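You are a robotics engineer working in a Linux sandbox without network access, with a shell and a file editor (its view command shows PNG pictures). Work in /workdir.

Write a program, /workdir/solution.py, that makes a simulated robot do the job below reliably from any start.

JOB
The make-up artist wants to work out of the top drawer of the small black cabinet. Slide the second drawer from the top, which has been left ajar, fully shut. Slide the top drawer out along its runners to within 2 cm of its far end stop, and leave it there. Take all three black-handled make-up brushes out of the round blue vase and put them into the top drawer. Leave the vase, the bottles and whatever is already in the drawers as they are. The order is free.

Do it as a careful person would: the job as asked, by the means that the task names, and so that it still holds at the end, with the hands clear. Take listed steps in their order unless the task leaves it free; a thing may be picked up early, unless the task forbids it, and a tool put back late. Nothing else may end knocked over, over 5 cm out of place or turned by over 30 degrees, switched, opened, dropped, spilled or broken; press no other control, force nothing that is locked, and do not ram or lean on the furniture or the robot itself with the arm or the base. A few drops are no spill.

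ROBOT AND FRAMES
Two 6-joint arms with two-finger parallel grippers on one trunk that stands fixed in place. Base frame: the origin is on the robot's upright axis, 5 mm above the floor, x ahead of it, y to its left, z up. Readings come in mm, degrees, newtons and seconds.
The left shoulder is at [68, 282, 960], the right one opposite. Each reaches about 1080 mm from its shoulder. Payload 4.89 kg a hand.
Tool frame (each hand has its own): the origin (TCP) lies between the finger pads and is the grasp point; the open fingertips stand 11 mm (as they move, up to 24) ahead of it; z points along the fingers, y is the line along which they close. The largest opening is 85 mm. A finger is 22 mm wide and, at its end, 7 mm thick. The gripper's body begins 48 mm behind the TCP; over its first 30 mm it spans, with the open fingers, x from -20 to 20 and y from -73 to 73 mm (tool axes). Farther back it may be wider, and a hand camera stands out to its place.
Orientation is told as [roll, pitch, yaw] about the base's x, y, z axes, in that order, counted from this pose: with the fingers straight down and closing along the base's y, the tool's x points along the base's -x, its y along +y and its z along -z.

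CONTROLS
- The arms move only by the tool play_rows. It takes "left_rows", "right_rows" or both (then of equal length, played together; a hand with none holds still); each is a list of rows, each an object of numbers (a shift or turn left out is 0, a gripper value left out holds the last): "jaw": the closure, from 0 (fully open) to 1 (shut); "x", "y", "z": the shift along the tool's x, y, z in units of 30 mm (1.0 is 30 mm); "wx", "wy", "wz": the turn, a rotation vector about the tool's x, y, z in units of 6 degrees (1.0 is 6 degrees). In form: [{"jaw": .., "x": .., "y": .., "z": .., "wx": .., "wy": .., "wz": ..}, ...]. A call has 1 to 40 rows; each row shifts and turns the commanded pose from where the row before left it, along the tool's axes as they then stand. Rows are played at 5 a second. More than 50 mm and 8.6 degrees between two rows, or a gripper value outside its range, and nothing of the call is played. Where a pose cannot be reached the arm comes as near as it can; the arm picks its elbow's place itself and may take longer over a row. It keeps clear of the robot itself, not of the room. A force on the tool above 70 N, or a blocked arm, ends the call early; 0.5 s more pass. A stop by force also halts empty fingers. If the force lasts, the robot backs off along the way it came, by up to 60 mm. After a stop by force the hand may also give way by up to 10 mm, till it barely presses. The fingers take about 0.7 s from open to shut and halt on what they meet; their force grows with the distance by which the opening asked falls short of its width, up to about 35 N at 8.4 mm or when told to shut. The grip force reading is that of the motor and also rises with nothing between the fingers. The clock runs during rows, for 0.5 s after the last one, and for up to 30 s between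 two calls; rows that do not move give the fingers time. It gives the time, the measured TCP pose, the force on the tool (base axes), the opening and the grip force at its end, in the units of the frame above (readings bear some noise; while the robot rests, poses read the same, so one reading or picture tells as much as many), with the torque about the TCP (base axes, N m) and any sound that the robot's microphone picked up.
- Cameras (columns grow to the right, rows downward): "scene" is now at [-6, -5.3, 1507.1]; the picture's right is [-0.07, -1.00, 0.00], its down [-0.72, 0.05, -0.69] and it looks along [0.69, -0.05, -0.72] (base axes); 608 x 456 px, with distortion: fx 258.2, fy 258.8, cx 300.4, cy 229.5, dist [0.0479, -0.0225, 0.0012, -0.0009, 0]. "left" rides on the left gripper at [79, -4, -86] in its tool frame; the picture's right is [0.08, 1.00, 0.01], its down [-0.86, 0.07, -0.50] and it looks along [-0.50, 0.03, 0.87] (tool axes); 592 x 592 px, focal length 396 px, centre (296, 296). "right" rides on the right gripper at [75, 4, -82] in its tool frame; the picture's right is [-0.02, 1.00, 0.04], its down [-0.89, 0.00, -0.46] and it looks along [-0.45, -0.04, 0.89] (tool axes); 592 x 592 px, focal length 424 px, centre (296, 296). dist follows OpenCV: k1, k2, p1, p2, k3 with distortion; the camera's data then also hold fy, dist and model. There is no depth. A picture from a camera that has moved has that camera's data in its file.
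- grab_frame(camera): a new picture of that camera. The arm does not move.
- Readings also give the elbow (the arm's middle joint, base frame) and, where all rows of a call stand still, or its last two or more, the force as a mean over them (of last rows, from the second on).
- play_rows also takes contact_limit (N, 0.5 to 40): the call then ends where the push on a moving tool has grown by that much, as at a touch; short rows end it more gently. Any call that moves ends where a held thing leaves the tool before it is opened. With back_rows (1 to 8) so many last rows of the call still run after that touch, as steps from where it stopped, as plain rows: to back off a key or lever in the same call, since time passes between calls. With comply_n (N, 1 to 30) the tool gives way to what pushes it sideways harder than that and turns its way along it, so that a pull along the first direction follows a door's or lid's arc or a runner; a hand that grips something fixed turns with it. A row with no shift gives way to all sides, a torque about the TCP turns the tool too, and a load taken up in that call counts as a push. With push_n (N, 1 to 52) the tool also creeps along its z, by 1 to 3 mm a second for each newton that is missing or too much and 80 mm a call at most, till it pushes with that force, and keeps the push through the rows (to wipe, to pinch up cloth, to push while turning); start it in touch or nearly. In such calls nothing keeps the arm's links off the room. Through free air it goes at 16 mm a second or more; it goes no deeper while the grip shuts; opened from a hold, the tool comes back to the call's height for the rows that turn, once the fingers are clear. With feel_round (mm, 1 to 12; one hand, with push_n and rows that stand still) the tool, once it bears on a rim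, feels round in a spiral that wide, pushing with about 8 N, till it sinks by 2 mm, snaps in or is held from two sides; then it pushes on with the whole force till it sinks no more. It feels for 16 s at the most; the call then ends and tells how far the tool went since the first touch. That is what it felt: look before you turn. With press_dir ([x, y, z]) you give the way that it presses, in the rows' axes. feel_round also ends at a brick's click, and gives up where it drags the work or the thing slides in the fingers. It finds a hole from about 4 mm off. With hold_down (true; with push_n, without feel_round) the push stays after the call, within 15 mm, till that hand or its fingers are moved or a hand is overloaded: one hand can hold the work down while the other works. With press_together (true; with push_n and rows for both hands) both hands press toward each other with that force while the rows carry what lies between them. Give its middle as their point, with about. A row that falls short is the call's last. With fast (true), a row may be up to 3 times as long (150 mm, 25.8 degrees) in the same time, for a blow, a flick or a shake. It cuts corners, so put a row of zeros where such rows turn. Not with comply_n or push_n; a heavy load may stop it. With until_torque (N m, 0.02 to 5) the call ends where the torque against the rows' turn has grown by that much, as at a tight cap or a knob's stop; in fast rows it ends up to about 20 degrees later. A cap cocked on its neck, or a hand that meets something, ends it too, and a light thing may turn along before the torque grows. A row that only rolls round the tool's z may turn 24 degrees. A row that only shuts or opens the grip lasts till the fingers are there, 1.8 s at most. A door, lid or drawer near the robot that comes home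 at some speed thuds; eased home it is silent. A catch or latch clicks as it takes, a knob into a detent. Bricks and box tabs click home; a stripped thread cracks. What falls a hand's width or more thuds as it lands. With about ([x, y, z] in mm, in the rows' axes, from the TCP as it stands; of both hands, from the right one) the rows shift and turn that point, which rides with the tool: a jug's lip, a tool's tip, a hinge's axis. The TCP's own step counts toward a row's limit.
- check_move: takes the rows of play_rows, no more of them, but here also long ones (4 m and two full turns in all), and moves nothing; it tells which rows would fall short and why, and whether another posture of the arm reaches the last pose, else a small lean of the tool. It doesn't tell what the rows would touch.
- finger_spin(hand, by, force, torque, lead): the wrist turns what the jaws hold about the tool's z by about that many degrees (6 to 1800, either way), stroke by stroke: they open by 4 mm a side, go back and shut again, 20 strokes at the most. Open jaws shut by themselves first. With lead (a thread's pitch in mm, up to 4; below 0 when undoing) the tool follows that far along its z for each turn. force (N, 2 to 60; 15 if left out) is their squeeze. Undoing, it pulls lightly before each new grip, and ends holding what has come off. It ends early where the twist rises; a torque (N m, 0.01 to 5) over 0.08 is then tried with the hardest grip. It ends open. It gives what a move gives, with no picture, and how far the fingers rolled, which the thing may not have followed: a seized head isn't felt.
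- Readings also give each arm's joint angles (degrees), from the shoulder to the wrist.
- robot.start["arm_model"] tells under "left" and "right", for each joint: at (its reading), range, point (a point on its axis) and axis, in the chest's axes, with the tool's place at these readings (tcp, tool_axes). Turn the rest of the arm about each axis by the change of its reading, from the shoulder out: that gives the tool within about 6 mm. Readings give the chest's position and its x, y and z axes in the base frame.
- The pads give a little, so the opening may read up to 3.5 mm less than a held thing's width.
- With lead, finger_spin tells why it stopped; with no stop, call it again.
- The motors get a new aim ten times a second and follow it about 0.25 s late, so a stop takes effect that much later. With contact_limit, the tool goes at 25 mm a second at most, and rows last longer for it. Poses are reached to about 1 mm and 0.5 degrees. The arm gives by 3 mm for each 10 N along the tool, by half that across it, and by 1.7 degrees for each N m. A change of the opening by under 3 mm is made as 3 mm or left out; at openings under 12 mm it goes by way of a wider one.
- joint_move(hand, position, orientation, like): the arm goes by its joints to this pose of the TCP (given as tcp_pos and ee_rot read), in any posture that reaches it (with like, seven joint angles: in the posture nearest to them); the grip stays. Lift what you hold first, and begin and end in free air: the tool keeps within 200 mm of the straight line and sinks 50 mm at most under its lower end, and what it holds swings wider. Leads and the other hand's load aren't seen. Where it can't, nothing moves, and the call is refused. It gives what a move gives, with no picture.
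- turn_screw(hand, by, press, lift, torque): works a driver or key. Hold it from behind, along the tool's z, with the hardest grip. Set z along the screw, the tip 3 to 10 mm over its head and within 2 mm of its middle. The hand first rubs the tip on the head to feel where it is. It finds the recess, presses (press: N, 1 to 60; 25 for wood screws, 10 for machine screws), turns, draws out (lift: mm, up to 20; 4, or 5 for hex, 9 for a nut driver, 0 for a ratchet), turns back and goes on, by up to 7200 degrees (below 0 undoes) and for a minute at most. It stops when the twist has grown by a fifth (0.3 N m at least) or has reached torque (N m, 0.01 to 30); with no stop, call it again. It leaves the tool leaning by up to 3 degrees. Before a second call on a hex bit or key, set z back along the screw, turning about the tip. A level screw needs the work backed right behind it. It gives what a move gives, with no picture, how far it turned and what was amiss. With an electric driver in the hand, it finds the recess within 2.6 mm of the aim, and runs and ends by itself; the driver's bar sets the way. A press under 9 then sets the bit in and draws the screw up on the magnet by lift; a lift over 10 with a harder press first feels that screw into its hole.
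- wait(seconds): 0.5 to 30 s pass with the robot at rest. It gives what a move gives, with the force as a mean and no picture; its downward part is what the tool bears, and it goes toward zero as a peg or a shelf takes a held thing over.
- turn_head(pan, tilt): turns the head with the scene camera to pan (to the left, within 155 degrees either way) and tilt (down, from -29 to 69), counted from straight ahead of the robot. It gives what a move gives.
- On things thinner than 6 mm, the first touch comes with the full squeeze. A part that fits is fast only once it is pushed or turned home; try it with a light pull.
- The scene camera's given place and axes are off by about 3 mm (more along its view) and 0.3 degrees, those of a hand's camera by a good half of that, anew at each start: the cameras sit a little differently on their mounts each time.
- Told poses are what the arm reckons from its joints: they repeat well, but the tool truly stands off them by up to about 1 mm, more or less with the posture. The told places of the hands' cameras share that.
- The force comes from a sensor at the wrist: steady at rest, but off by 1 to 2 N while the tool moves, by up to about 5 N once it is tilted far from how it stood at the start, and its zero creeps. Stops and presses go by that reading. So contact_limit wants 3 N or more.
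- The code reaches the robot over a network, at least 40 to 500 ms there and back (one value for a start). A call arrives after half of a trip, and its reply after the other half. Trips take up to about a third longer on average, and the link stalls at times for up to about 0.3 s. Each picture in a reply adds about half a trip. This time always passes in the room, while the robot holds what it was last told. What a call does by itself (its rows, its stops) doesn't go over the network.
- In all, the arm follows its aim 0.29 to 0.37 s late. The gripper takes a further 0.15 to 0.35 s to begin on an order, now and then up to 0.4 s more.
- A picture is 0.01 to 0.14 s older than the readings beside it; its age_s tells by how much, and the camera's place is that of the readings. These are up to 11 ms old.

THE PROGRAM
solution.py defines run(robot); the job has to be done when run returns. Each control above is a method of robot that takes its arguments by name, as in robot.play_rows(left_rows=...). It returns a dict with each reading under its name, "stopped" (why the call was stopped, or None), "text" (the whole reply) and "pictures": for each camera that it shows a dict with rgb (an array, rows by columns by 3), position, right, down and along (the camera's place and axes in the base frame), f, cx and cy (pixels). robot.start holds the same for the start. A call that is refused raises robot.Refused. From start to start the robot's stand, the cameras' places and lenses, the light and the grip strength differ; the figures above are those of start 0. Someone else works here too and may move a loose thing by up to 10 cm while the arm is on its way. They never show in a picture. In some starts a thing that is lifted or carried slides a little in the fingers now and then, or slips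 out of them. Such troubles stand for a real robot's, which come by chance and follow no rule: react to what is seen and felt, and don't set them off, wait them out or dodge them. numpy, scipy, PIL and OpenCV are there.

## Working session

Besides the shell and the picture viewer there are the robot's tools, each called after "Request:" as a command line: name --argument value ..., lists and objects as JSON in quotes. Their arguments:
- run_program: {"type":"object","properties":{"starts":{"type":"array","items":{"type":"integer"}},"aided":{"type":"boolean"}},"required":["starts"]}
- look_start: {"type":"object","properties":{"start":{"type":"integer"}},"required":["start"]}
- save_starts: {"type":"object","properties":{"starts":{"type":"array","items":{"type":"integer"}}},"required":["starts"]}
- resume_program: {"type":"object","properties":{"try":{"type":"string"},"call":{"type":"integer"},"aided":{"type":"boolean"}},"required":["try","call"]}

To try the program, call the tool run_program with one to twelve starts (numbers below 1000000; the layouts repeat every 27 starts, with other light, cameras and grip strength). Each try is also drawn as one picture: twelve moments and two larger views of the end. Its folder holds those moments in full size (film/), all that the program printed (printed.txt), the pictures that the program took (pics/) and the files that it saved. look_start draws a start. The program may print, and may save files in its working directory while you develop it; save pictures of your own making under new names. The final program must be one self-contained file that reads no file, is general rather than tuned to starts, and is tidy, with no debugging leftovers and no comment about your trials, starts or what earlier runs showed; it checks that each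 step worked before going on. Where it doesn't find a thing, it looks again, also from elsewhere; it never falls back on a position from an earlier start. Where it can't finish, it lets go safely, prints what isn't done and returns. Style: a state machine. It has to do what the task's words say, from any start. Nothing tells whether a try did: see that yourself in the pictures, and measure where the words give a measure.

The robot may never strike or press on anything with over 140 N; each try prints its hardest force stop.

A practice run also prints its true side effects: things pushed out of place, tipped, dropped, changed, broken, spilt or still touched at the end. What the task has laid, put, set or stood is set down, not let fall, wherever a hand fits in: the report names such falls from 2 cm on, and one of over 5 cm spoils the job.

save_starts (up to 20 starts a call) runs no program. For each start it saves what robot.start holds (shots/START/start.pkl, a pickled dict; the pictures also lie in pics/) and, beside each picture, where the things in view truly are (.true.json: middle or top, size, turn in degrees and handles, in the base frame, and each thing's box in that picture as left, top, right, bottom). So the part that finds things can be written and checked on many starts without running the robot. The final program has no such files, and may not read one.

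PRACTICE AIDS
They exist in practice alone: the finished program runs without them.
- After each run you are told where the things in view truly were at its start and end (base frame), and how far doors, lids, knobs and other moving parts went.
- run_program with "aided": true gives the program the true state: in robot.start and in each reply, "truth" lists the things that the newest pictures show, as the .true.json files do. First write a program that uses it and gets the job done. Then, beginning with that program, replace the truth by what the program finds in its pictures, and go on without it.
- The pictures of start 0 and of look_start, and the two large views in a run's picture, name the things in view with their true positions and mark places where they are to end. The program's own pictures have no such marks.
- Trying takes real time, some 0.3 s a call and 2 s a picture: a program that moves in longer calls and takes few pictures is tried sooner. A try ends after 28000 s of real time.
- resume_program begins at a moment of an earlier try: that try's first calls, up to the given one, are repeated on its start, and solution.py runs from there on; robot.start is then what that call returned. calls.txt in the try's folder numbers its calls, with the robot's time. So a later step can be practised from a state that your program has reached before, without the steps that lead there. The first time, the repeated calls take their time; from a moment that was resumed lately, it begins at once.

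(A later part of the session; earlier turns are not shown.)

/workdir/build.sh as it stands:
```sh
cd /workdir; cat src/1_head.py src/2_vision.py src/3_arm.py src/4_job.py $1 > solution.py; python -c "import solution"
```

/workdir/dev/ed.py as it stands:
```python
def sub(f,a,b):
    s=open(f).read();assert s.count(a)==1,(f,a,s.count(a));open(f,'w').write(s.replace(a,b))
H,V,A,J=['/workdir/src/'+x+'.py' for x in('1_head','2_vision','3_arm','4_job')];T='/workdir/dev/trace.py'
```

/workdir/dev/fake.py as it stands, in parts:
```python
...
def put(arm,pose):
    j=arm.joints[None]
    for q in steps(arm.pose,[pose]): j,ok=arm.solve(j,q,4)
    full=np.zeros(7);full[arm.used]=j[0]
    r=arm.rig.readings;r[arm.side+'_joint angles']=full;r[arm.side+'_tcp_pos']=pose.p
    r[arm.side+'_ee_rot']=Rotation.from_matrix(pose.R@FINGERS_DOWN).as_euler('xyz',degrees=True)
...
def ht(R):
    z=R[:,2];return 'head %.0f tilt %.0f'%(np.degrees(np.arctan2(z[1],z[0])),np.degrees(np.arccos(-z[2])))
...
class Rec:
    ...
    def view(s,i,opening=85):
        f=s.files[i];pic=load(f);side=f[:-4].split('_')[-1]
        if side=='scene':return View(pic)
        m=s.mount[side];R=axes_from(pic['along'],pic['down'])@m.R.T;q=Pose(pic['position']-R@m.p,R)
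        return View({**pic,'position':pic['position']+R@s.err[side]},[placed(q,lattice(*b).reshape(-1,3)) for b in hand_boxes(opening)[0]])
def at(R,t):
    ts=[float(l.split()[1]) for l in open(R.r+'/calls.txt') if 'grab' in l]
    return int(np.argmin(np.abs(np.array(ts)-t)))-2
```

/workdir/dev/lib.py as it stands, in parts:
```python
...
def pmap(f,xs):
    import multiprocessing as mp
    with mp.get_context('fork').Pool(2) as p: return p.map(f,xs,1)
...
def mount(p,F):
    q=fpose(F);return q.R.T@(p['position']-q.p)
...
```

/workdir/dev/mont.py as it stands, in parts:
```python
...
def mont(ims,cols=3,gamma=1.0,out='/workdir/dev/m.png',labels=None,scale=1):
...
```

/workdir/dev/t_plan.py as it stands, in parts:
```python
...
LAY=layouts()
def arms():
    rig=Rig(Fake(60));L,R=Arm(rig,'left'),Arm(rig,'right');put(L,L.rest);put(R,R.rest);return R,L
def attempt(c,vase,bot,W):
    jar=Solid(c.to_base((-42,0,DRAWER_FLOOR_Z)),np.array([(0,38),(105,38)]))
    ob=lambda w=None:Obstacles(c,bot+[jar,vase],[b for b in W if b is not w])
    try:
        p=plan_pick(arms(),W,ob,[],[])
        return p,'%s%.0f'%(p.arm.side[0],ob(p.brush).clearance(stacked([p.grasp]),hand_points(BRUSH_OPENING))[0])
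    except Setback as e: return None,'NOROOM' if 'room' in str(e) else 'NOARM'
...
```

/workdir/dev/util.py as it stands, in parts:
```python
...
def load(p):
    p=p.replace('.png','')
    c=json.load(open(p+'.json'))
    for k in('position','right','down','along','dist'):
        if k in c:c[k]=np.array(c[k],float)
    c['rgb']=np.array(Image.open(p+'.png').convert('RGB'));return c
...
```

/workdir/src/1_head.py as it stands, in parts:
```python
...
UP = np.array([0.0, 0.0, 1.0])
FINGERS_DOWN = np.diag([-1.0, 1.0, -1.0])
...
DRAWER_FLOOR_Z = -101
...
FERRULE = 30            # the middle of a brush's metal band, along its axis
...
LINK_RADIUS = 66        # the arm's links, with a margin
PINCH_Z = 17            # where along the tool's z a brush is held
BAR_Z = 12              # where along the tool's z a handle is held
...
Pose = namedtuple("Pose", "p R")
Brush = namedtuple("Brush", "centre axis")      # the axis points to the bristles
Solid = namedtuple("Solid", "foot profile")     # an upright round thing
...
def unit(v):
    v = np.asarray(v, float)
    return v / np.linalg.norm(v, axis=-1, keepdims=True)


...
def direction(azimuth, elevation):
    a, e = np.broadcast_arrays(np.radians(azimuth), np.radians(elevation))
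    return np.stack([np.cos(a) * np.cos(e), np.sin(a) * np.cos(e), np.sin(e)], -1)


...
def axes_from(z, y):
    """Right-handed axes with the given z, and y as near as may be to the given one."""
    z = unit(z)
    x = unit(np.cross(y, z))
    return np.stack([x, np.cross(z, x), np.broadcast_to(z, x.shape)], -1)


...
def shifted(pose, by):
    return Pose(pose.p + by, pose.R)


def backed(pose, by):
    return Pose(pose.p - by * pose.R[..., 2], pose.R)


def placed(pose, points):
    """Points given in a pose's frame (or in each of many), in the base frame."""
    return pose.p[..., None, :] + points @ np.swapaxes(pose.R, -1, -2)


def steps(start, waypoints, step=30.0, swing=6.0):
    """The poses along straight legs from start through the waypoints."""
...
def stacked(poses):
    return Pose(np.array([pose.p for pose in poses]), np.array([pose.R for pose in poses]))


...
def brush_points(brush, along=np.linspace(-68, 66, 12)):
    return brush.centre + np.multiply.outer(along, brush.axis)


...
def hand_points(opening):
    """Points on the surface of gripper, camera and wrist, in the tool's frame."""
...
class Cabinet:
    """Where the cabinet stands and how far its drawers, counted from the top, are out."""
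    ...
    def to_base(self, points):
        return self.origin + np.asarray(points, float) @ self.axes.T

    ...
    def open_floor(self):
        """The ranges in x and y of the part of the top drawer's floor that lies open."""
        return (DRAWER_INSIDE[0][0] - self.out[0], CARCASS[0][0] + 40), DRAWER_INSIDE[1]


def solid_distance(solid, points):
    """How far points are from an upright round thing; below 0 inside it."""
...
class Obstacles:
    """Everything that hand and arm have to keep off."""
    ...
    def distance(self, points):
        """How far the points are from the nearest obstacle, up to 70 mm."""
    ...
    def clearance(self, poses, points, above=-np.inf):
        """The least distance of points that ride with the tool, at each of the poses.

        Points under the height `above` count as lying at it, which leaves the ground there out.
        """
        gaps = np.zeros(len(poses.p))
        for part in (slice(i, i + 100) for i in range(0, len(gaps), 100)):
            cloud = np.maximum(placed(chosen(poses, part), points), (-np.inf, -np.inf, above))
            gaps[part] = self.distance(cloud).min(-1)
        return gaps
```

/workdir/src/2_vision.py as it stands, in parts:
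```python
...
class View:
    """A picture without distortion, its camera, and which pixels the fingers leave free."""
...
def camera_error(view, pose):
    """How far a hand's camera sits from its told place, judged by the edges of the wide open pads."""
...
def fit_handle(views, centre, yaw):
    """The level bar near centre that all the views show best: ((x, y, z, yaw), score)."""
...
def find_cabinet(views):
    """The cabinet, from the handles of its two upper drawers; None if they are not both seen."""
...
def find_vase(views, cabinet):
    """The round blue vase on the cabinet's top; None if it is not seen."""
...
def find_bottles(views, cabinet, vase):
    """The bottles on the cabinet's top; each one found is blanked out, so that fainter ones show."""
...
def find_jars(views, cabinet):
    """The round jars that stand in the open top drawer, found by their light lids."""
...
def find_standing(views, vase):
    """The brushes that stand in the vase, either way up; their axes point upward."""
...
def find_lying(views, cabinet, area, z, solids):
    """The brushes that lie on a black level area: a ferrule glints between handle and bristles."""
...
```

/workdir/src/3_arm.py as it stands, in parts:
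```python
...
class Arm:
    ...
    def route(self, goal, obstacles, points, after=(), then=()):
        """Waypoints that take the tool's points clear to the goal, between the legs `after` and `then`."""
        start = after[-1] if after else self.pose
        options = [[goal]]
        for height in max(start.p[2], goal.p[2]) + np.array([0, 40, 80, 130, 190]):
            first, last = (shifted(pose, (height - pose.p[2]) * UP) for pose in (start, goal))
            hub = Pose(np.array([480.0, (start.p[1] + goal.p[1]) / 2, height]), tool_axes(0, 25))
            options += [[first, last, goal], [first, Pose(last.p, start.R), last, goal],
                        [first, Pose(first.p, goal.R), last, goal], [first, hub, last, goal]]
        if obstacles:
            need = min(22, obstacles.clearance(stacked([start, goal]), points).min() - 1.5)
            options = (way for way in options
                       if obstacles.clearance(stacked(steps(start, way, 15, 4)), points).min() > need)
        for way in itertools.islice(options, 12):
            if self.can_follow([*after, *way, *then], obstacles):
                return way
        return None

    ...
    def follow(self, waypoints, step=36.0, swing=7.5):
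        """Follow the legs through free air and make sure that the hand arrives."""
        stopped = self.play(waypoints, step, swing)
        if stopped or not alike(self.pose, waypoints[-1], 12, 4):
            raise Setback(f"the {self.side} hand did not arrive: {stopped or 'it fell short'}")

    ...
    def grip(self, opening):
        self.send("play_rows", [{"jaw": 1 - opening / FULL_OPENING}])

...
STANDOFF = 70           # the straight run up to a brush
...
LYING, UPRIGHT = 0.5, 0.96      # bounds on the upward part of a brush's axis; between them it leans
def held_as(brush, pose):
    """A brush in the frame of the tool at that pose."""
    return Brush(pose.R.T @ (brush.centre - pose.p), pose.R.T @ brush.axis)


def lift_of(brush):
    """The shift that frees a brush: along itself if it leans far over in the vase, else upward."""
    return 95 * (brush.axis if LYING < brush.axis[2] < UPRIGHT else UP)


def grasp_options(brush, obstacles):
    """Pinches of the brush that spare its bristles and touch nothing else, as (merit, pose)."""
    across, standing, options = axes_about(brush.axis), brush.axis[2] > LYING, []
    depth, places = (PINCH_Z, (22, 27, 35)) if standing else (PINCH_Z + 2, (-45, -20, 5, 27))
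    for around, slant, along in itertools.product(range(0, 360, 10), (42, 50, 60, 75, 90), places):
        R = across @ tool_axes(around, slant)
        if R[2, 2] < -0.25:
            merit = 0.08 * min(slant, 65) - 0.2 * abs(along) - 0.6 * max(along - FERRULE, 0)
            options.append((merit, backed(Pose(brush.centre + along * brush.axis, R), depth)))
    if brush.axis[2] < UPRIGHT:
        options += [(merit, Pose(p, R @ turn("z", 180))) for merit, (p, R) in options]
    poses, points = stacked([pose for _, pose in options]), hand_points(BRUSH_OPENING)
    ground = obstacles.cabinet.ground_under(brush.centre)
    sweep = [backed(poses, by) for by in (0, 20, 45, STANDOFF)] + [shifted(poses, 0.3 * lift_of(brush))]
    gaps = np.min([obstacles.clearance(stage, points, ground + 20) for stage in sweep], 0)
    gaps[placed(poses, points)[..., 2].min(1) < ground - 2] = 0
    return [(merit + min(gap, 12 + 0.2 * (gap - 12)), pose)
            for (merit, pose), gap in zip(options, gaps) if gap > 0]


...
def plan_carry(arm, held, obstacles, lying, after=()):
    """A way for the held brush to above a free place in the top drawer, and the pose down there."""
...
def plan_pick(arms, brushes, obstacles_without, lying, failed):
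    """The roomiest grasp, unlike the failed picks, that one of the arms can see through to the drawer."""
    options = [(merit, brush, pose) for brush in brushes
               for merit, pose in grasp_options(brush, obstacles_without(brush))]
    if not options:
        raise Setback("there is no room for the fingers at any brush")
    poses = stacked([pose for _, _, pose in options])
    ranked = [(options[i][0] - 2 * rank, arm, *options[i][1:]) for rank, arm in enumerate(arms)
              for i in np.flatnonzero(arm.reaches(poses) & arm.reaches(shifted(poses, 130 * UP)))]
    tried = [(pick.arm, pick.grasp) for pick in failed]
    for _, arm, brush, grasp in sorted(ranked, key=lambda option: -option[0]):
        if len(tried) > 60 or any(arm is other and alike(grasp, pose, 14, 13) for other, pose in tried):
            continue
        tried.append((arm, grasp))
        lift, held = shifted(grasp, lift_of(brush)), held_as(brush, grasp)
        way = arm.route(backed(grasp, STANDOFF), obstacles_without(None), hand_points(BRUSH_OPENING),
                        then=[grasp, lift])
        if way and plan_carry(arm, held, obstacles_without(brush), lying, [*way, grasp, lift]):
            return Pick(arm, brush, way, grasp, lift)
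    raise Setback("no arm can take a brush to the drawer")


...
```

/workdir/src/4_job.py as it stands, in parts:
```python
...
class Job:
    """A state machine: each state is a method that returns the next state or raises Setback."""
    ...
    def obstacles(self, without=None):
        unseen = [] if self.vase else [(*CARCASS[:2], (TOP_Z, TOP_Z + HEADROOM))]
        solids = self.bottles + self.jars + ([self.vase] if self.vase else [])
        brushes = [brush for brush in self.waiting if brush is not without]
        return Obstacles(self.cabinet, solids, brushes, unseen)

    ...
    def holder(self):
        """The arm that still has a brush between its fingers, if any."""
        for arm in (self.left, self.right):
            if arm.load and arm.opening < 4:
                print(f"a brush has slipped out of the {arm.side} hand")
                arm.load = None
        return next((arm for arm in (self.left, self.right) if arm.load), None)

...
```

```bash
cd /workdir; cp solution.py dev/clean_031.py; ls runs/031_start19/film; grep -v 'check_move\|wait' runs/031_start19/calls.txt | awk '{printf "%s:%s:%s ",$1,$2,substr($4,1,1)}'; ls runs/031_start19/pics/*.png | xargs -n1 basename | tr '\n' ' '; cat dev/mont.py
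```

```text
00_0s.png
01_18s.png
02_40s.png
03_83s.png
04_107s.png
05_139s.png
06_184s.png
07_230s.png
08_285s.png
09_372s.png
10_459s.png
11_541s.png
2:3.1:p 4:6.0:p 5:7.3:t 6:7.5:g 7:7.9:g 9:10.3:p 11:11.8:g 12:12.1:g 14:15.7:p 16:17.1:g 18:20.9:p 20:23.9:p 22:25.4:g 24:28.1:p 26:29.6:g 28:32.3:p 30:33.7:g 33:36.3:p 34:39.6:p 35:41.9:p 36:43.6:p 37:51.1:p 38:52.6:p 39:54.0:p 40:55.9:p 42:58.2:p 44:59.7:g 47:62.0:p 48:63.6:p 49:66.0:p 50:67.9:p 51:82.5:p 52:84.6:p 53:86.1:p 55:90.2:p 57:93.9:p 59:95.3:g 61:97.3:p 63:98.8:g 65:100.8:p 67:102.3:g 69:104.2:p 71:105.6:g 73:107.4:p 75:108.8:g 77:112.9:p 79:114.4:g 81:117.2:p 83:118.6:g 85:121.1:p 87:122.6:g 89:125.0:p 91:126.5:g 93:134.5:p 95:136.0:g 97:138.1:p 99:139.5:g 101:141.4:p 103:142.8:g 105:144.9:p 107:146.4:g 110:158.5:p 111:162.2:p 112:163.3:p 114:164.7:g 115:168.5:p 116:170.2:p 117:172.7:p 120:183.6:p 121:185.8:p 122:192.0:p 123:193.1:p 124:194.8:p 125:197.5:p 126:199.4:p 128:201.9:p 130:203.4:g 132:205.6:p 134:207.1:g 136:208.9:p 138:210.3:g 140:214.4:p 142:215.9:g 144:218.1:p 146:219.5:g 148:221.3:p 150:222.9:g 152:224.8:p 154:226.3:g 157:232.1:p 158:236.1:p 159:237.2:p 161:238.7:g 162:242.5:p 163:244.4:p 164:246.9:p 167:256.0:p 168:262.4:p 169:263.4:p 170:264.9:p 171:267.6:p 172:269.5:p 174:273.6:p 176:275.1:g 178:278.3:p 180:279.7:g 182:281.6:p 184:283.0:g 186:286.9:p 188:288.4:g 190:290.5:p 192:291.9:g 194:293.8:p 196:295.1:g 198:297.3:p 200:298.7:g 203:303.7:p 204:306.6:p 205:307.7:p 207:309.2:g 208:313.0:p 209:314.6:p 210:317.1:p 213:324.5:p 214:331.0:p 215:332.1:p 216:334.2:p 217:336.8:p 218:338.7:p 220:341.0:p 222:342.5:g 224:344.7:p 226:346.1:g 228:348.0:p 230:349.4:g 232:353.6:p 234:355.0:g 236:357.1:p 238:358.5:g 240:360.3:p 242:361.8:g 244:363.8:p 246:365.3:g 248:370.8:p 250:372.3:g 252:375.1:p 254:376.6:g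 256:379.0:p 258:380.5:g 260:383.1:p 262:384.6:g 264:392.3:p 266:393.8:g 268:395.8:p 270:397.2:g 272:399.0:p 274:400.5:g 276:402.5:p 278:404.0:g 280:413.7:p 282:415.1:g 284:417.9:p 286:419.4:g 288:421.2:p 290:422.6:g 292:425.6:p 294:427.1:g 296:434.2:p 298:435.7:g 300:437.6:p 302:439.0:g 304:440.8:p 306:442.2:g 308:446.6:p 310:448.0:g 312:450.0:p 314:451.5:g 316:454.3:p 318:455.8:g 320:457.8:p 322:459.2:g 324:464.2:p 326:465.7:g 328:468.1:p 330:469.6:g 332:471.6:p 334:473.2:g 336:475.3:p 338:476.7:g 340:481.8:p 342:483.3:g 344:485.1:p 346:486.5:g 348:488.4:p 350:489.9:g 352:494.0:p 354:495.4:g 356:497.4:p 358:499.0:g 360:501.0:p 362:502.4:g 364:505.5:p 366:507.0:g 368:512.1:p 370:513.5:g 372:515.5:p 374:517.1:g 376:518.9:p 378:520.3:g 380:523.8:p 382:525.3:g 384:530.9:p 386:532.3:g 388:534.8:p 390:536.2:g 392:540.5:p 000_left.png 000_right.png 000_scene.png 007_scene.png 008_left.png 012_left.png 013_right.png 018_right.png 026_left.png 031_left.png 035_left.png 053_left.png 072_right.png 077_right.png 082_right.png 086_right.png 091_right.png 096_right.png 100_right.png 105_right.png 109_right.png 114_right.png 119_right.png 123_right.png 127_right.png 136_right.png 155_right.png 160_right.png 164_right.png 168_right.png 173_right.png 177_right.png 181_right.png 189_right.png 207_right.png 211_right.png 215_right.png 220_right.png 224_right.png 228_right.png 232_right.png 240_right.png 257_right.png 261_right.png 265_right.png 270_right.png 274_right.png 278_right.png 282_right.png 286_right.png 291_right.png 295_right.png 299_right.png 304_right.png 308_right.png 312_right.png 316_right.png 321_right.png 325_right.png 329_right.png 333_right.png 337_right.png 342_right.png 346_right.png 350_right.png 354_right.png 358_right.png 363_right.png 367_right.png 371_right.png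 375_right.png 379_right.png 383_right.png 388_right.png 392_right.png 396_right.png 400_right.png 404_right.png 408_right.png 413_right.png 417_right.png 421_right.png 425_right.png 429_right.png 433_right.png import sys,numpy as np
from PIL import Image,ImageDraw
def mont(ims,cols=3,gamma=1.0,out='/workdir/dev/m.png',labels=None,scale=1):
    ims=[Image.open(i).convert('RGB') if isinstance(i,str) else Image.fromarray(i) if isinstance(i,np.ndarray) else i for i in ims]
    if scale!=1: ims=[i.resize((int(i.width*scale),int(i.height*scale)),Image.LANCZOS) for i in ims]
    w=max(i.width for i in ims);h=max(i.height for i in ims)
    W=Image.new('RGB',(w*min(cols,len(ims)),h*((len(ims)+cols-1)//cols)))
    for k,i in enumerate(ims): W.paste(i,(w*(k%cols),h*(k//cols)))
    W=Image.fromarray((255*(np.array(W)/255.)**gamma).astype('uint8'))
    if labels:
        d=ImageDraw.Draw(W)
        for k,l in enumerate(labels): d.text((w*(k%cols)+3,h*(k//cols)+3),str(l),fill=(0,255,0))
    W.save(out)
if __name__=='__main__':
    mont(sys.argv[3:],int(sys.argv[1]),float(sys.argv[2]),labels=[a.split('/')[-1] for a in sys.argv[3:]])
```

View /workdir/runs/031_start19/film.png

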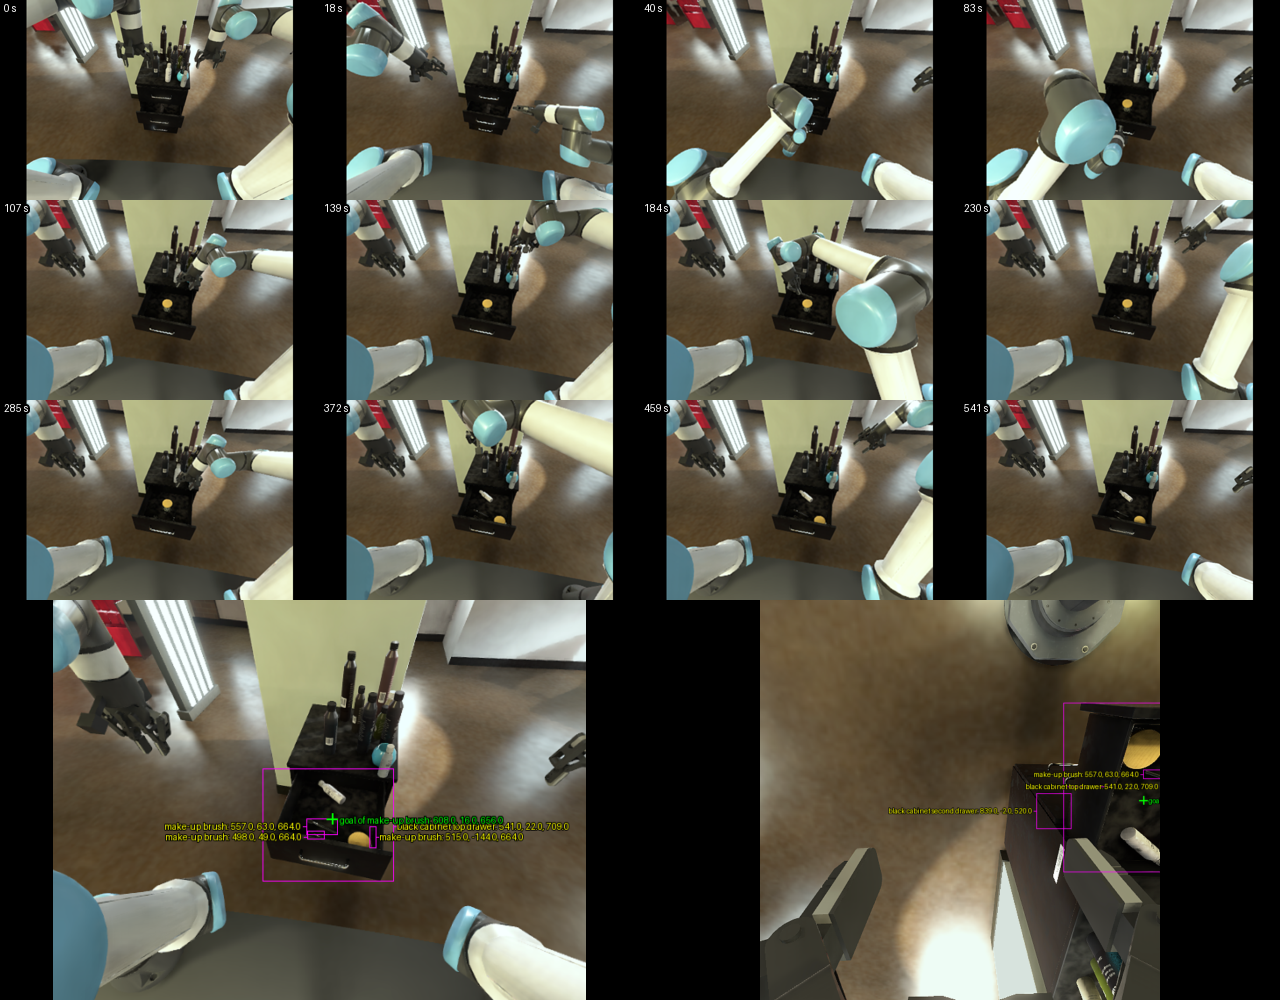

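```bash
cd /workdir/dev && cat t_plan.py; cat >> fake.py <<'E'
class Rec2(Rec):
    """a recorded run without trace"""
    def __init__(s,r):
        s.r=r;s.files=sorted(glob.glob(r+'/pics/*.png'))[3:];s.mount={};s.err={}
        for side,sg in(('left',1),('right',-1)):
            f=[f for f in s.files if side in f][0];s.files.remove(f);p=load(f)
            s.mount[side]=Pose(FINGERS_DOWN@(p['position']-(400,440*sg,1150)),FINGERS_DOWN@axes_from(p['along'],p['down']))
            s.err[side]=camera_error(View(p),Pose(np.array([400,440.*sg,1150]),FINGERS_DOWN))
        s.cab=c=find_cabinet([s.view(i) for i in range(3)])
        bar,_=fit_handle([s.view(3),s.view(4)],c.origin,c.yaw);c.origin,c.yaw=bar[:3],bar[3];c.out=[299.5,0,0]
E
cat > t19.py <<'E'
from fake import *
np.set_printoptions(precision=1,suppress=True,linewidth=200)
R=Rec2('/workdir/runs/031_start19');c=R.cab;print(c.origin,c.yaw,R.err)
def V(t,n):
    k=at(R,t);return [R.view(i) for i in range(k-n+1,k+1)]
far=V(126.5,4);near=V(146.4,4)
vase=find_vase(far,c);bot=find_bottles(far+near,c,vase)
print(vase.foot,[np.r_[b.foot[:2],b.profile[0,1],b.profile[-1,0]].astype(int).tolist() for b in bot])
W=find_standing(V(298.7,4),vase);print(W)
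d=V(283,3);jars=find_jars(d,c);laid=find_lying(d,c,c.open_floor(),DRAWER_FLOOR_Z,jars);print(jars,laid)
pic=load(R.files[at(R,309.2)]);m=R.mount['right'];Q=axes_from(pic['along'],pic['down'])@m.R.T;q=Pose(pic['position']-Q@m.p,Q);g=backed(q,-70)
print(q.p,g.p,ht(Q),[round(float(solid_distance(b,placed(g,hand_points(22))).min())) for b in bot])
pickle.dump(dict(o=c.origin,yaw=c.yaw,vase=tuple(vase),bot=[tuple(b) for b in bot],W=[tuple(w) for w in W],jars=[tuple(j) for j in jars],laid=[tuple(l) for l in laid],g=tuple(g)),open('s19.pkl','wb'))
from mont import mont
P=R.r+'/pics/';mont([P+x+'_right.png' for x in('220','240','261')],3,.7)
E
python t19.py
```

```text
from fake import *
def layouts():
    seen={}
    for r in sorted(glob.glob('/workdir/runs/01[269]_*')):
        n=int(r.split('start')[-1])%27;R=Rec(r)
        ls=[l for l in R.txt.split('\n') if re.match(r'> survey_(top|vase) \S+ \S+ \[[^\]]*\] \[ ?\d+ +-?\d+ +\d+( +\d)?\]',l)]
        if not ls:continue
        v=[np.array([float(x) for x in t.split()]) for t in re.findall(r'\[(.*?)\]',ls[-1].split('pres')[0])]
        c=R.cab;c.out=[300,0,0]
        seen[n]=(c,Solid(v[0],VASE_PROFILE),[Solid(np.r_[b[:2],c.top_z],bottle_profile(np.interp(b[2],(150,240),(20,25)),b[2])) for b in v[1:] if b[2]>100])
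    return seen
LAY=layouts()
def arms():
    rig=Rig(Fake(60));L,R=Arm(rig,'left'),Arm(rig,'right');put(L,L.rest);put(R,R.rest);return R,L
def attempt(c,vase,bot,W):
    jar=Solid(c.to_base((-42,0,DRAWER_FLOOR_Z)),np.array([(0,38),(105,38)]))
    ob=lambda w=None:Obstacles(c,bot+[jar,vase],[b for b in W if b is not w])
    try:
        p=plan_pick(arms(),W,ob,[],[])
        return p,'%s%.0f'%(p.arm.side[0],ob(p.brush).clearance(stacked([p.grasp]),hand_points(BRUSH_OPENING))[0])
    except Setback as e: return None,'NOROOM' if 'room' in str(e) else 'NOARM'
def lean(n):
    c,vase,bot=LAY[n];o=[]
    for az in range(0,360,45):
        ax=direction(az+c.yaw,56);b=Brush(vase.foot+direction(az+c.yaw,0)*14+63*UP,ax)
        o.append(attempt(c,vase,bot,[b])[1])
    return n,o
if __name__=='__main__':
    for x in pmap(lean,sorted(LAY)):print(*x)
[648.3  14.7 759.3] -4.814813772345544 {'left': array([0.7, 2.5, 0.7]), 'right': array([-2.2, -0.8,  0.3])}
[ 761.6 -152.2  860.3] [[744, -35, 21, 150], [690, -151, 19, 130], [848, -164, 24, 233], [827, -74, 23, 233], [800, 61, 25, 206], [1105, -147, 23, 293], [1055, 12, 24, 273], [1008, -168, 21, 158], [963, -40, 18, 192], [932, -143, 24, 139]]
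[Brush(centre=array([ 764.7, -139.7,  922.4]), axis=array([0.3, 0.5, 0.8]))]
[Solid(foot=array([604.7,  15.5, 658.3]), profile=array([[ 0. , 43.6],
       [93.1, 43.6]]))] [Brush(centre=array([499.1,  45.9, 665.1]), axis=array([0.3, 1. , 0. ])), Brush(centre=array([543.8, -54.8, 666.4]), axis=array([-1. ,  0.1,  0. ]))]
[ 738.2 -160.8 1018.3] [ 767.5 -128.7  963.4] head 48 tilt 38 [46, 6, 26, 32, 140, 284, 267, 190, 167, 111]
```

View /workdir/dev/m.png

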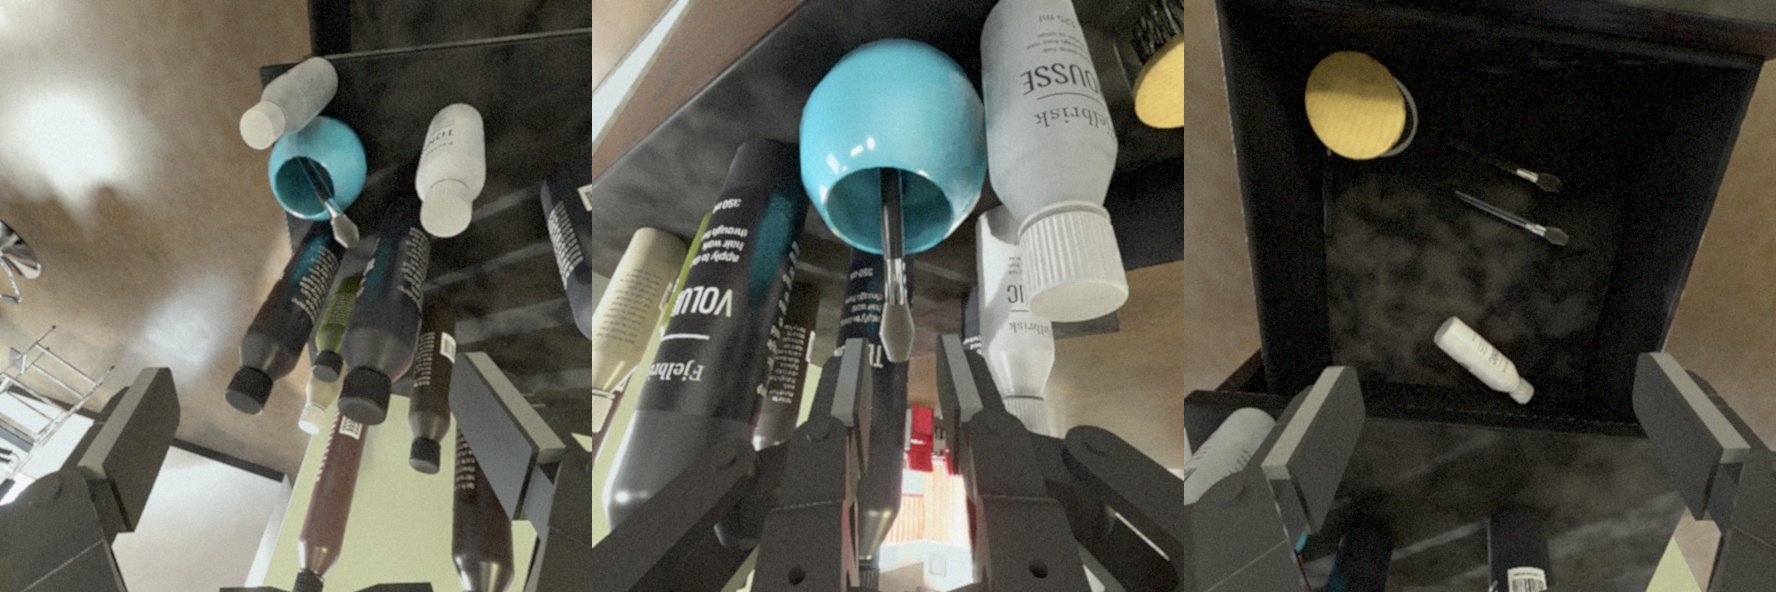

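```bash
cd /workdir/dev && cat > t19b.py <<'E'
from t_plan import *
np.set_printoptions(precision=1,suppress=True,linewidth=200)
d=pickle.load(open('s19.pkl','rb'));c=Cabinet(d['o'],d['yaw']);c.out=[299.5,0,0]
vase=Solid(*d['vase']);bot=[Solid(*b) for b in d['bot']];jars=[Solid(*b) for b in d['jars']];b=Brush(*d['W'][0]);laid=[Brush(*x) for x in d['laid']];g=Pose(*d['g'])
ob=Obstacles(c,bot+jars+[vase]);held=held_as(b,g);pts=np.vstack([hand_points(10),brush_points(held)])
lift=shifted(g,95*b.axis);print('lift',ob.clearance(stacked(steps(g,[lift],10)),pts))
R,L=arms();put(R,lift);way,down=plan_carry(R,held,ob,laid)
P=stacked(steps(lift,way,15,4));print('way',[w.p for w in way],ob.clearance(P,pts));print('tonic',solid_distance(bot[0],placed(P,pts)).min(1))
E
python t19b.py; cd ..; cat > solution.py <<'E'
def run(robot):
    robot.grab_frame(camera="scene")
    print(robot.start["right_tcp_pos"], robot.start["right_force"])
E
```

```text
lift [-36.4 -34.7 -33.4 -35.6 -28.1 -20.5 -13.   -8.3 -10.8 -14.4]
way [array([ 793.5,  -76.7, 1038.6]), array([ 570.7,   98.1, 1038.6]), array([570.7,  98.1, 813. ])] [-14.4  -0.4   8.7   0.9   0.8   1.5   3.2  12.3  24.3  38.2  52.6  67.2  70.   70.   70.   70.   70.   70.   70.   70.   70.   70.   70.   70.   70.   70.   70.   70.   70.   70.   70.   70.   70.
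  65.9  56.6  43.5]
tonic [ 35.   20.7   8.7   0.9   0.8   1.5   3.2  12.3  24.3  38.2  52.6  67.2  79.5  92.2 105.5 119.2 132.6 146.  159.1 172.6 165.9 159.5 153.6 148.9 145.3 143.1 142.2 138.5 135.7 134.3 134.2 134.2 134.2
 134.2 134.2 134.2]
```

Request:
resume_program --try "031_start19" --call 211

```text
start 19: the program ran to its end; ended at 319 s after 1 calls; force stops 0; side effects: makeup brush is still touched; styling product is still touched; picture: runs/032_start19/film.png
truly, at the start (base frame, mm): black cabinet second drawer middle [719.0, 7.0, 520.0], slid to 120.0 (shut 0.0, open 300.0); black cabinet top drawer middle [839.0, -2.0, 709.0], slid to 0.0 (shut 0.0, open 300.0); make-up brush middle [743.0, -145.0, 935.0], turned 165.0 degrees; make-up brush middle [780.0, -136.0, 935.0], turned 45.0 degrees; make-up brush middle [770.0, -172.0, 935.0], turned -75.0 degrees; mousse bottle middle [693.0, -151.0, 925.0], turned -45.0 degrees; globe vase middle [764.0, -151.0, 896.0], turned -15.0 degrees; volume lotion bottle middle [851.0, -164.0, 977.0], turned -15.0 degrees; scalp tonic bottle middle [747.0, -35.0, 935.0], turned -51.0 degrees; texture lotion bottle middle [830.0, -74.0, 977.0], turned -7.0 degrees; tea tree lotion bottle middle [935.0, -143.0, 929.0], turned 53.0 degrees; smoothing lotion bottle middle [805.0, 64.0, 964.0], turned 137.0 degrees; gloss serum bottle middle [967.0, -40.0, 957.0], turned 89.0 degrees; hair primer bottle middle [1012.0, -169.0, 940.0], turned 65.0 degrees
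truly, at the end (base frame, mm): black cabinet second drawer middle [839.0, -2.0, 520.0], slid to 0.0 (shut 0.0, open 300.0); black cabinet top drawer middle [540.0, 22.0, 709.0], slid to 299.2 (shut 0.0, open 300.0); make-up brush middle [547.0, -53.0, 664.0], turned -95.0 degrees; inside of the black cabinet top drawer top [608.0, 16.0, 656.0], turned -5.0 degrees; make-up brush middle [791.0, -87.0, 998.0], turned 44.0 degrees; make-up brush middle [498.0, 49.0, 664.0], turned -44.0 degrees; texture lotion bottle middle [838.0, -72.0, 978.0], turned -7.0 degrees; volume lotion bottle middle [851.0, -164.0, 977.0], turned -15.0 degrees; scalp tonic bottle middle [747.0, -35.0, 935.0], turned -51.0 degrees; smoothing lotion bottle middle [805.0, 64.0, 964.0], turned 137.0 degrees; globe vase middle [760.0, -152.0, 896.0], turned -14.0 degrees; mousse bottle middle [693.0, -151.0, 925.0], turned -45.0 degrees; tea tree lotion bottle middle [935.0, -143.0, 929.0], turned 53.0 degrees; gloss serum bottle middle [967.0, -40.0, 957.0], turned 89.0 degrees; hair rinse bottle middle [1060.0, 14.0, 998.0], turned 102.0 degrees; repair treatment bottle middle [1111.0, -147.0, 1008.0], turned 123.0 degrees
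truly, parts that move: black cabinet second drawer slides from 0 (shut) to 300 (open) mm: 120 at the start, 0 to 120.4 on the way, 0 at the end; black cabinet top drawer slides from 0 (shut) to 300 (open) mm: 0 at the start, 0 to 300 on the way, 299.2 at the end; black cabinet third drawer slides from 0 (shut) to 300 (open) mm: 0 at the start, 0 to 0 on the way, 0 at the end
[793.0, -75.6, 1038.6] [-1.4, -0.6, -2.3]
```

```bash
cd /workdir/dev && python - <<'E'
from ed import *
sub(H,"PINCH_Z = 17 ","MARGIN = 22             # kept between the hand and all things, where there is room\nPINCH_Z = 17 ")
sub(H,"""            gaps[part] = self.distance(cloud).min(-1)
        return gaps
""",'''            gaps[part] = self.distance(cloud).min(-1)
        return gaps

    def clear_ways(self, start, ways, points):
        """The ways that keep the margin; then, roomiest first, those no tighter than their ends."""
        tight = []
        for way in ways:
            gaps = self.clearance(stacked([start] + steps(start, way, 15, 4)), points)
            rise = 2.0 * np.arange(len(gaps))
            escape = np.minimum(gaps[0] + rise, gaps[-1] + rise[::-1]).clip(None, 5)
            if gaps.min() > MARGIN:
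                yield way
            elif (gaps > np.maximum(escape, min(gaps[0], gaps[-1])) - 1.5).all():
                tight.append((np.square((MARGIN - gaps).clip(0)).sum() + 2 * len(gaps), way))
        yield from (way for _, way in sorted(tight, key=lambda option: option[0]))
''')
sub(A,"""            need = min(22, obstacles.clearance(stacked([start, goal]), points).min() - 1.5)
            options = (way for way in options
                       if obstacles.clearance(stacked(steps(start, way, 15, 4)), points).min() > need)
""","""            options = obstacles.clear_ways(start, options, points)
""")
sub(A,'''def lift_of(brush):
    """The shift that frees a brush: along itself if it leans far over in the vase, else upward."""
    return 95 * (brush.axis if LYING < brush.axis[2] < UPRIGHT else UP)
''','''def lifted(brush, grasp, share=1.0):
    """The grasp, raised to free the brush; a leaning one is also swung, so that its foot clears the rim."""
    swing, rise = (0.45, 110) if LYING < brush.axis[2] < UPRIGHT else (0, 95)
    R = Rotation.from_rotvec(share * swing * np.cross(brush.axis, UP)).as_matrix()
    pivot = brush.centre + FERRULE * brush.axis
    return Pose(pivot + (grasp.p - pivot) @ R.T + share * rise * UP, R @ grasp.R)
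''')
sub(A,"""    sweep = [backed(poses, by) for by in (0, 20, 45, STANDOFF)] + [shifted(poses, 0.3 * lift_of(brush))]
""","""    sweep = [backed(poses, by) for by in (0, 20, 45, STANDOFF)]
    sweep += [lifted(brush, poses, share) for share in (0.3, 0.65, 1)]
""")
sub(A,"shifted(grasp, lift_of(brush))","lifted(brush, grasp)")
E
cat > t_plan2.py <<'E'
from t_plan import *
def full(c,vase,bot,W):
    jar=Solid(c.to_base((-42,0,DRAWER_FLOOR_Z)),np.array([(0,38),(105,38)]))
    t=time.process_time();p,s=attempt(c,vase,bot,W)
    if not p:return p,s
    held=held_as(p.brush,p.grasp);pts=np.vstack([hand_points(10),brush_points(held)])
    way,down=plan_carry(p.arm,held,Obstacles(c,bot+[jar,vase],[b for b in W if b is not p.brush]),[],[*p.way,p.grasp,p.lift])
    ob=Obstacles(c,bot);f=lambda a,w,q:ob.clearance(stacked(steps(a,w,5,2)),q).min()
    return p,s+'/%.0f/%.0f/%.0f(%.0fs)'%(f(p.arm.pose,p.way,hand_points(22)),f(p.grasp,[p.lift],pts),f(p.lift,way,pts),time.process_time()-t)
def lean(n):
    c,vase,bot=LAY[n];o=[]
    for az in range(0,360,60):
        ax=direction(az+c.yaw,54);b=Brush(vase.foot+direction(az+c.yaw,0)*13+62*UP,ax)
        o.append(full(c,vase,bot,[b])[1])
    return n,o
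if __name__=='__main__':
    for x in pmap(lean,sorted(LAY)):print(x[0],*x[1])
E
time python t_plan2.py; cat fault.py
```

```text
0 r7/18/8/23(2s) r5/25/9/32(2s) r7/33/11/16(4s) l4/52/9/15(5s) r5/60/11/27(2s) r7/26/11/16(4s)
1 r7/22/10/23(2s) r6/24/11/28(2s) r5/16/11/15(11s) l4/18/8/15(3s) r5/68/11/38(2s) r6/37/11/15(6s)
2 r7/29/11/22(2s) r6/26/11/37(2s) r9/30/11/30(3s) r4/29/9/28(3s) r5/53/11/24(2s) r6/35/11/15(2s)
3 r7/66/11/20(2s) r6/46/11/33(2s) r6/45/11/27(2s) r5/70/11/43(3s) r4/29/11/25(8s) r6/35/11/23(2s)
5 r6/30/10/24(2s) r6/21/11/28(2s) r9/33/11/16(4s) r5/32/6/18(3s) l7/8/8/20(2s) r6/30/11/30(7s)
6 r7/22/11/17(2s) r6/27/11/26(2s) r7/33/11/16(4s) l6/12/11/22(5s) r5/70/11/16(5s) r6/32/11/15(2s)
7 r7/19/10/14(2s) r5/35/11/31(2s) r9/24/11/28(3s) r4/11/8/14(4s) r2/13/1/16(3s) r6/33/11/25(7s)
8 r7/21/11/19(2s) r5/29/11/29(2s) r6/28/11/16(4s) l5/30/7/16(3s) r5/65/11/32(2s) r6/30/11/15(6s)
9 r7/18/11/23(2s) r5/30/11/31(2s) r9/31/11/29(3s) l4/31/7/15(3s) r5/61/11/33(2s) r6/32/11/30(7s)
10 r7/67/10/17(2s) r6/50/11/34(2s) r9/31/11/16(3s) r5/70/11/44(2s) r6/46/11/16(3s) r6/23/9/22(2s)
11 r7/49/8/20(2s) r6/50/11/30(2s) r9/33/11/39(3s) r9/36/11/16(3s) r9/28/9/16(4s) r6/18/8/24(2s)
12 r6/31/11/33(2s) r7/18/7/45(2s) r7/38/11/16(4s) r5/33/11/15(7s) l9/22/11/23(3s) r6/18/11/24(3s)
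13 r7/36/11/30(3s) r6/41/11/27(2s) r6/28/7/16(2s) l5/35/6/21(4s) r5/70/11/32(3s) r7/45/11/16(5s)
def _fault():
    n=[0];lay0=Job.lay;chk0=Job.check_top
    def lay(s):
        n[0]+=1;arm=s.holder()
        if n[0]==1 and arm:
            print('FAULT release over vase');arm.follow([shifted(arm.pose,-45*UP)]);arm.grip(20);arm.follow([shifted(arm.pose,60*UP)]);arm.grip(0)
        if n[0]==3 and arm:
            way,down=plan_carry(arm,arm.load,s.obstacles(),s.laid);st=steps(arm.pose,way,10,3)
            k=next(i for i,p in enumerate(st) if s.cabinet.to_local(placed(p,arm.load.centre[None])[0])[0]<95)
            print('FAULT release on the way',st[k].p);arm.follow(st[:k+1]);arm.grip(30);s.rig.call('wait',seconds=1);arm.grip(0)
        return lay0(s)
    def chk(s):
        if not s.setbacks['check_top']:
            print('FAULT push drawer');c=s.cabinet
            arm,way,g=plan_slide((s.left,s.right),c,0,260,s.obstacles(),0);s.rest(but=arm);arm.grip(34);arm.follow(way+[g]);arm.grip(0)
            arm.play([shifted(g,40*c.axes[:,0])],4);arm.grip(34);arm.follow([backed(arm.pose,35)]);arm.follow([shifted(arm.pose,150*UP)])
        return chk0(s)
    Job.lay=lay;Job.check_top=chk
_fault()
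real	2m10.759s
user	4m7.809s
sys	0m0.722s
```

```bash
cd /workdir && cat > dev/fault2.py <<'E'


def _fault():
    done=set();lay0=Job.lay
    def lay(s):
        arm=s.holder();k=len(s.waiting);p=s.last_pick
        print('LEAN',round(float(np.degrees(np.arccos(p.brush.axis[2])))))
        if arm and k not in done and k<2 and p.brush.axis[2]>UPRIGHT:
            done.add(k);out=unit(p.brush.axis*(1,1,0))
            for d in (32,24,16,10):
                g=shifted(p.grasp,-d*out+2*UP)
                if s.obstacles().clearance(stacked([g,shifted(g,40*UP),backed(g,35),backed(g,70)]),hand_points(22)).min()>5:
                    arm.follow([shifted(g,93*UP),g],10);arm.grip(22);arm.load=None;arm.follow([backed(g,70)],10)
                    return 'survey_vase'
        return lay0(s)
    Job.lay=lay
_fault()
E
sh build.sh "dev/fault2.py dev/trace.py"
```

```text
(no output)
```

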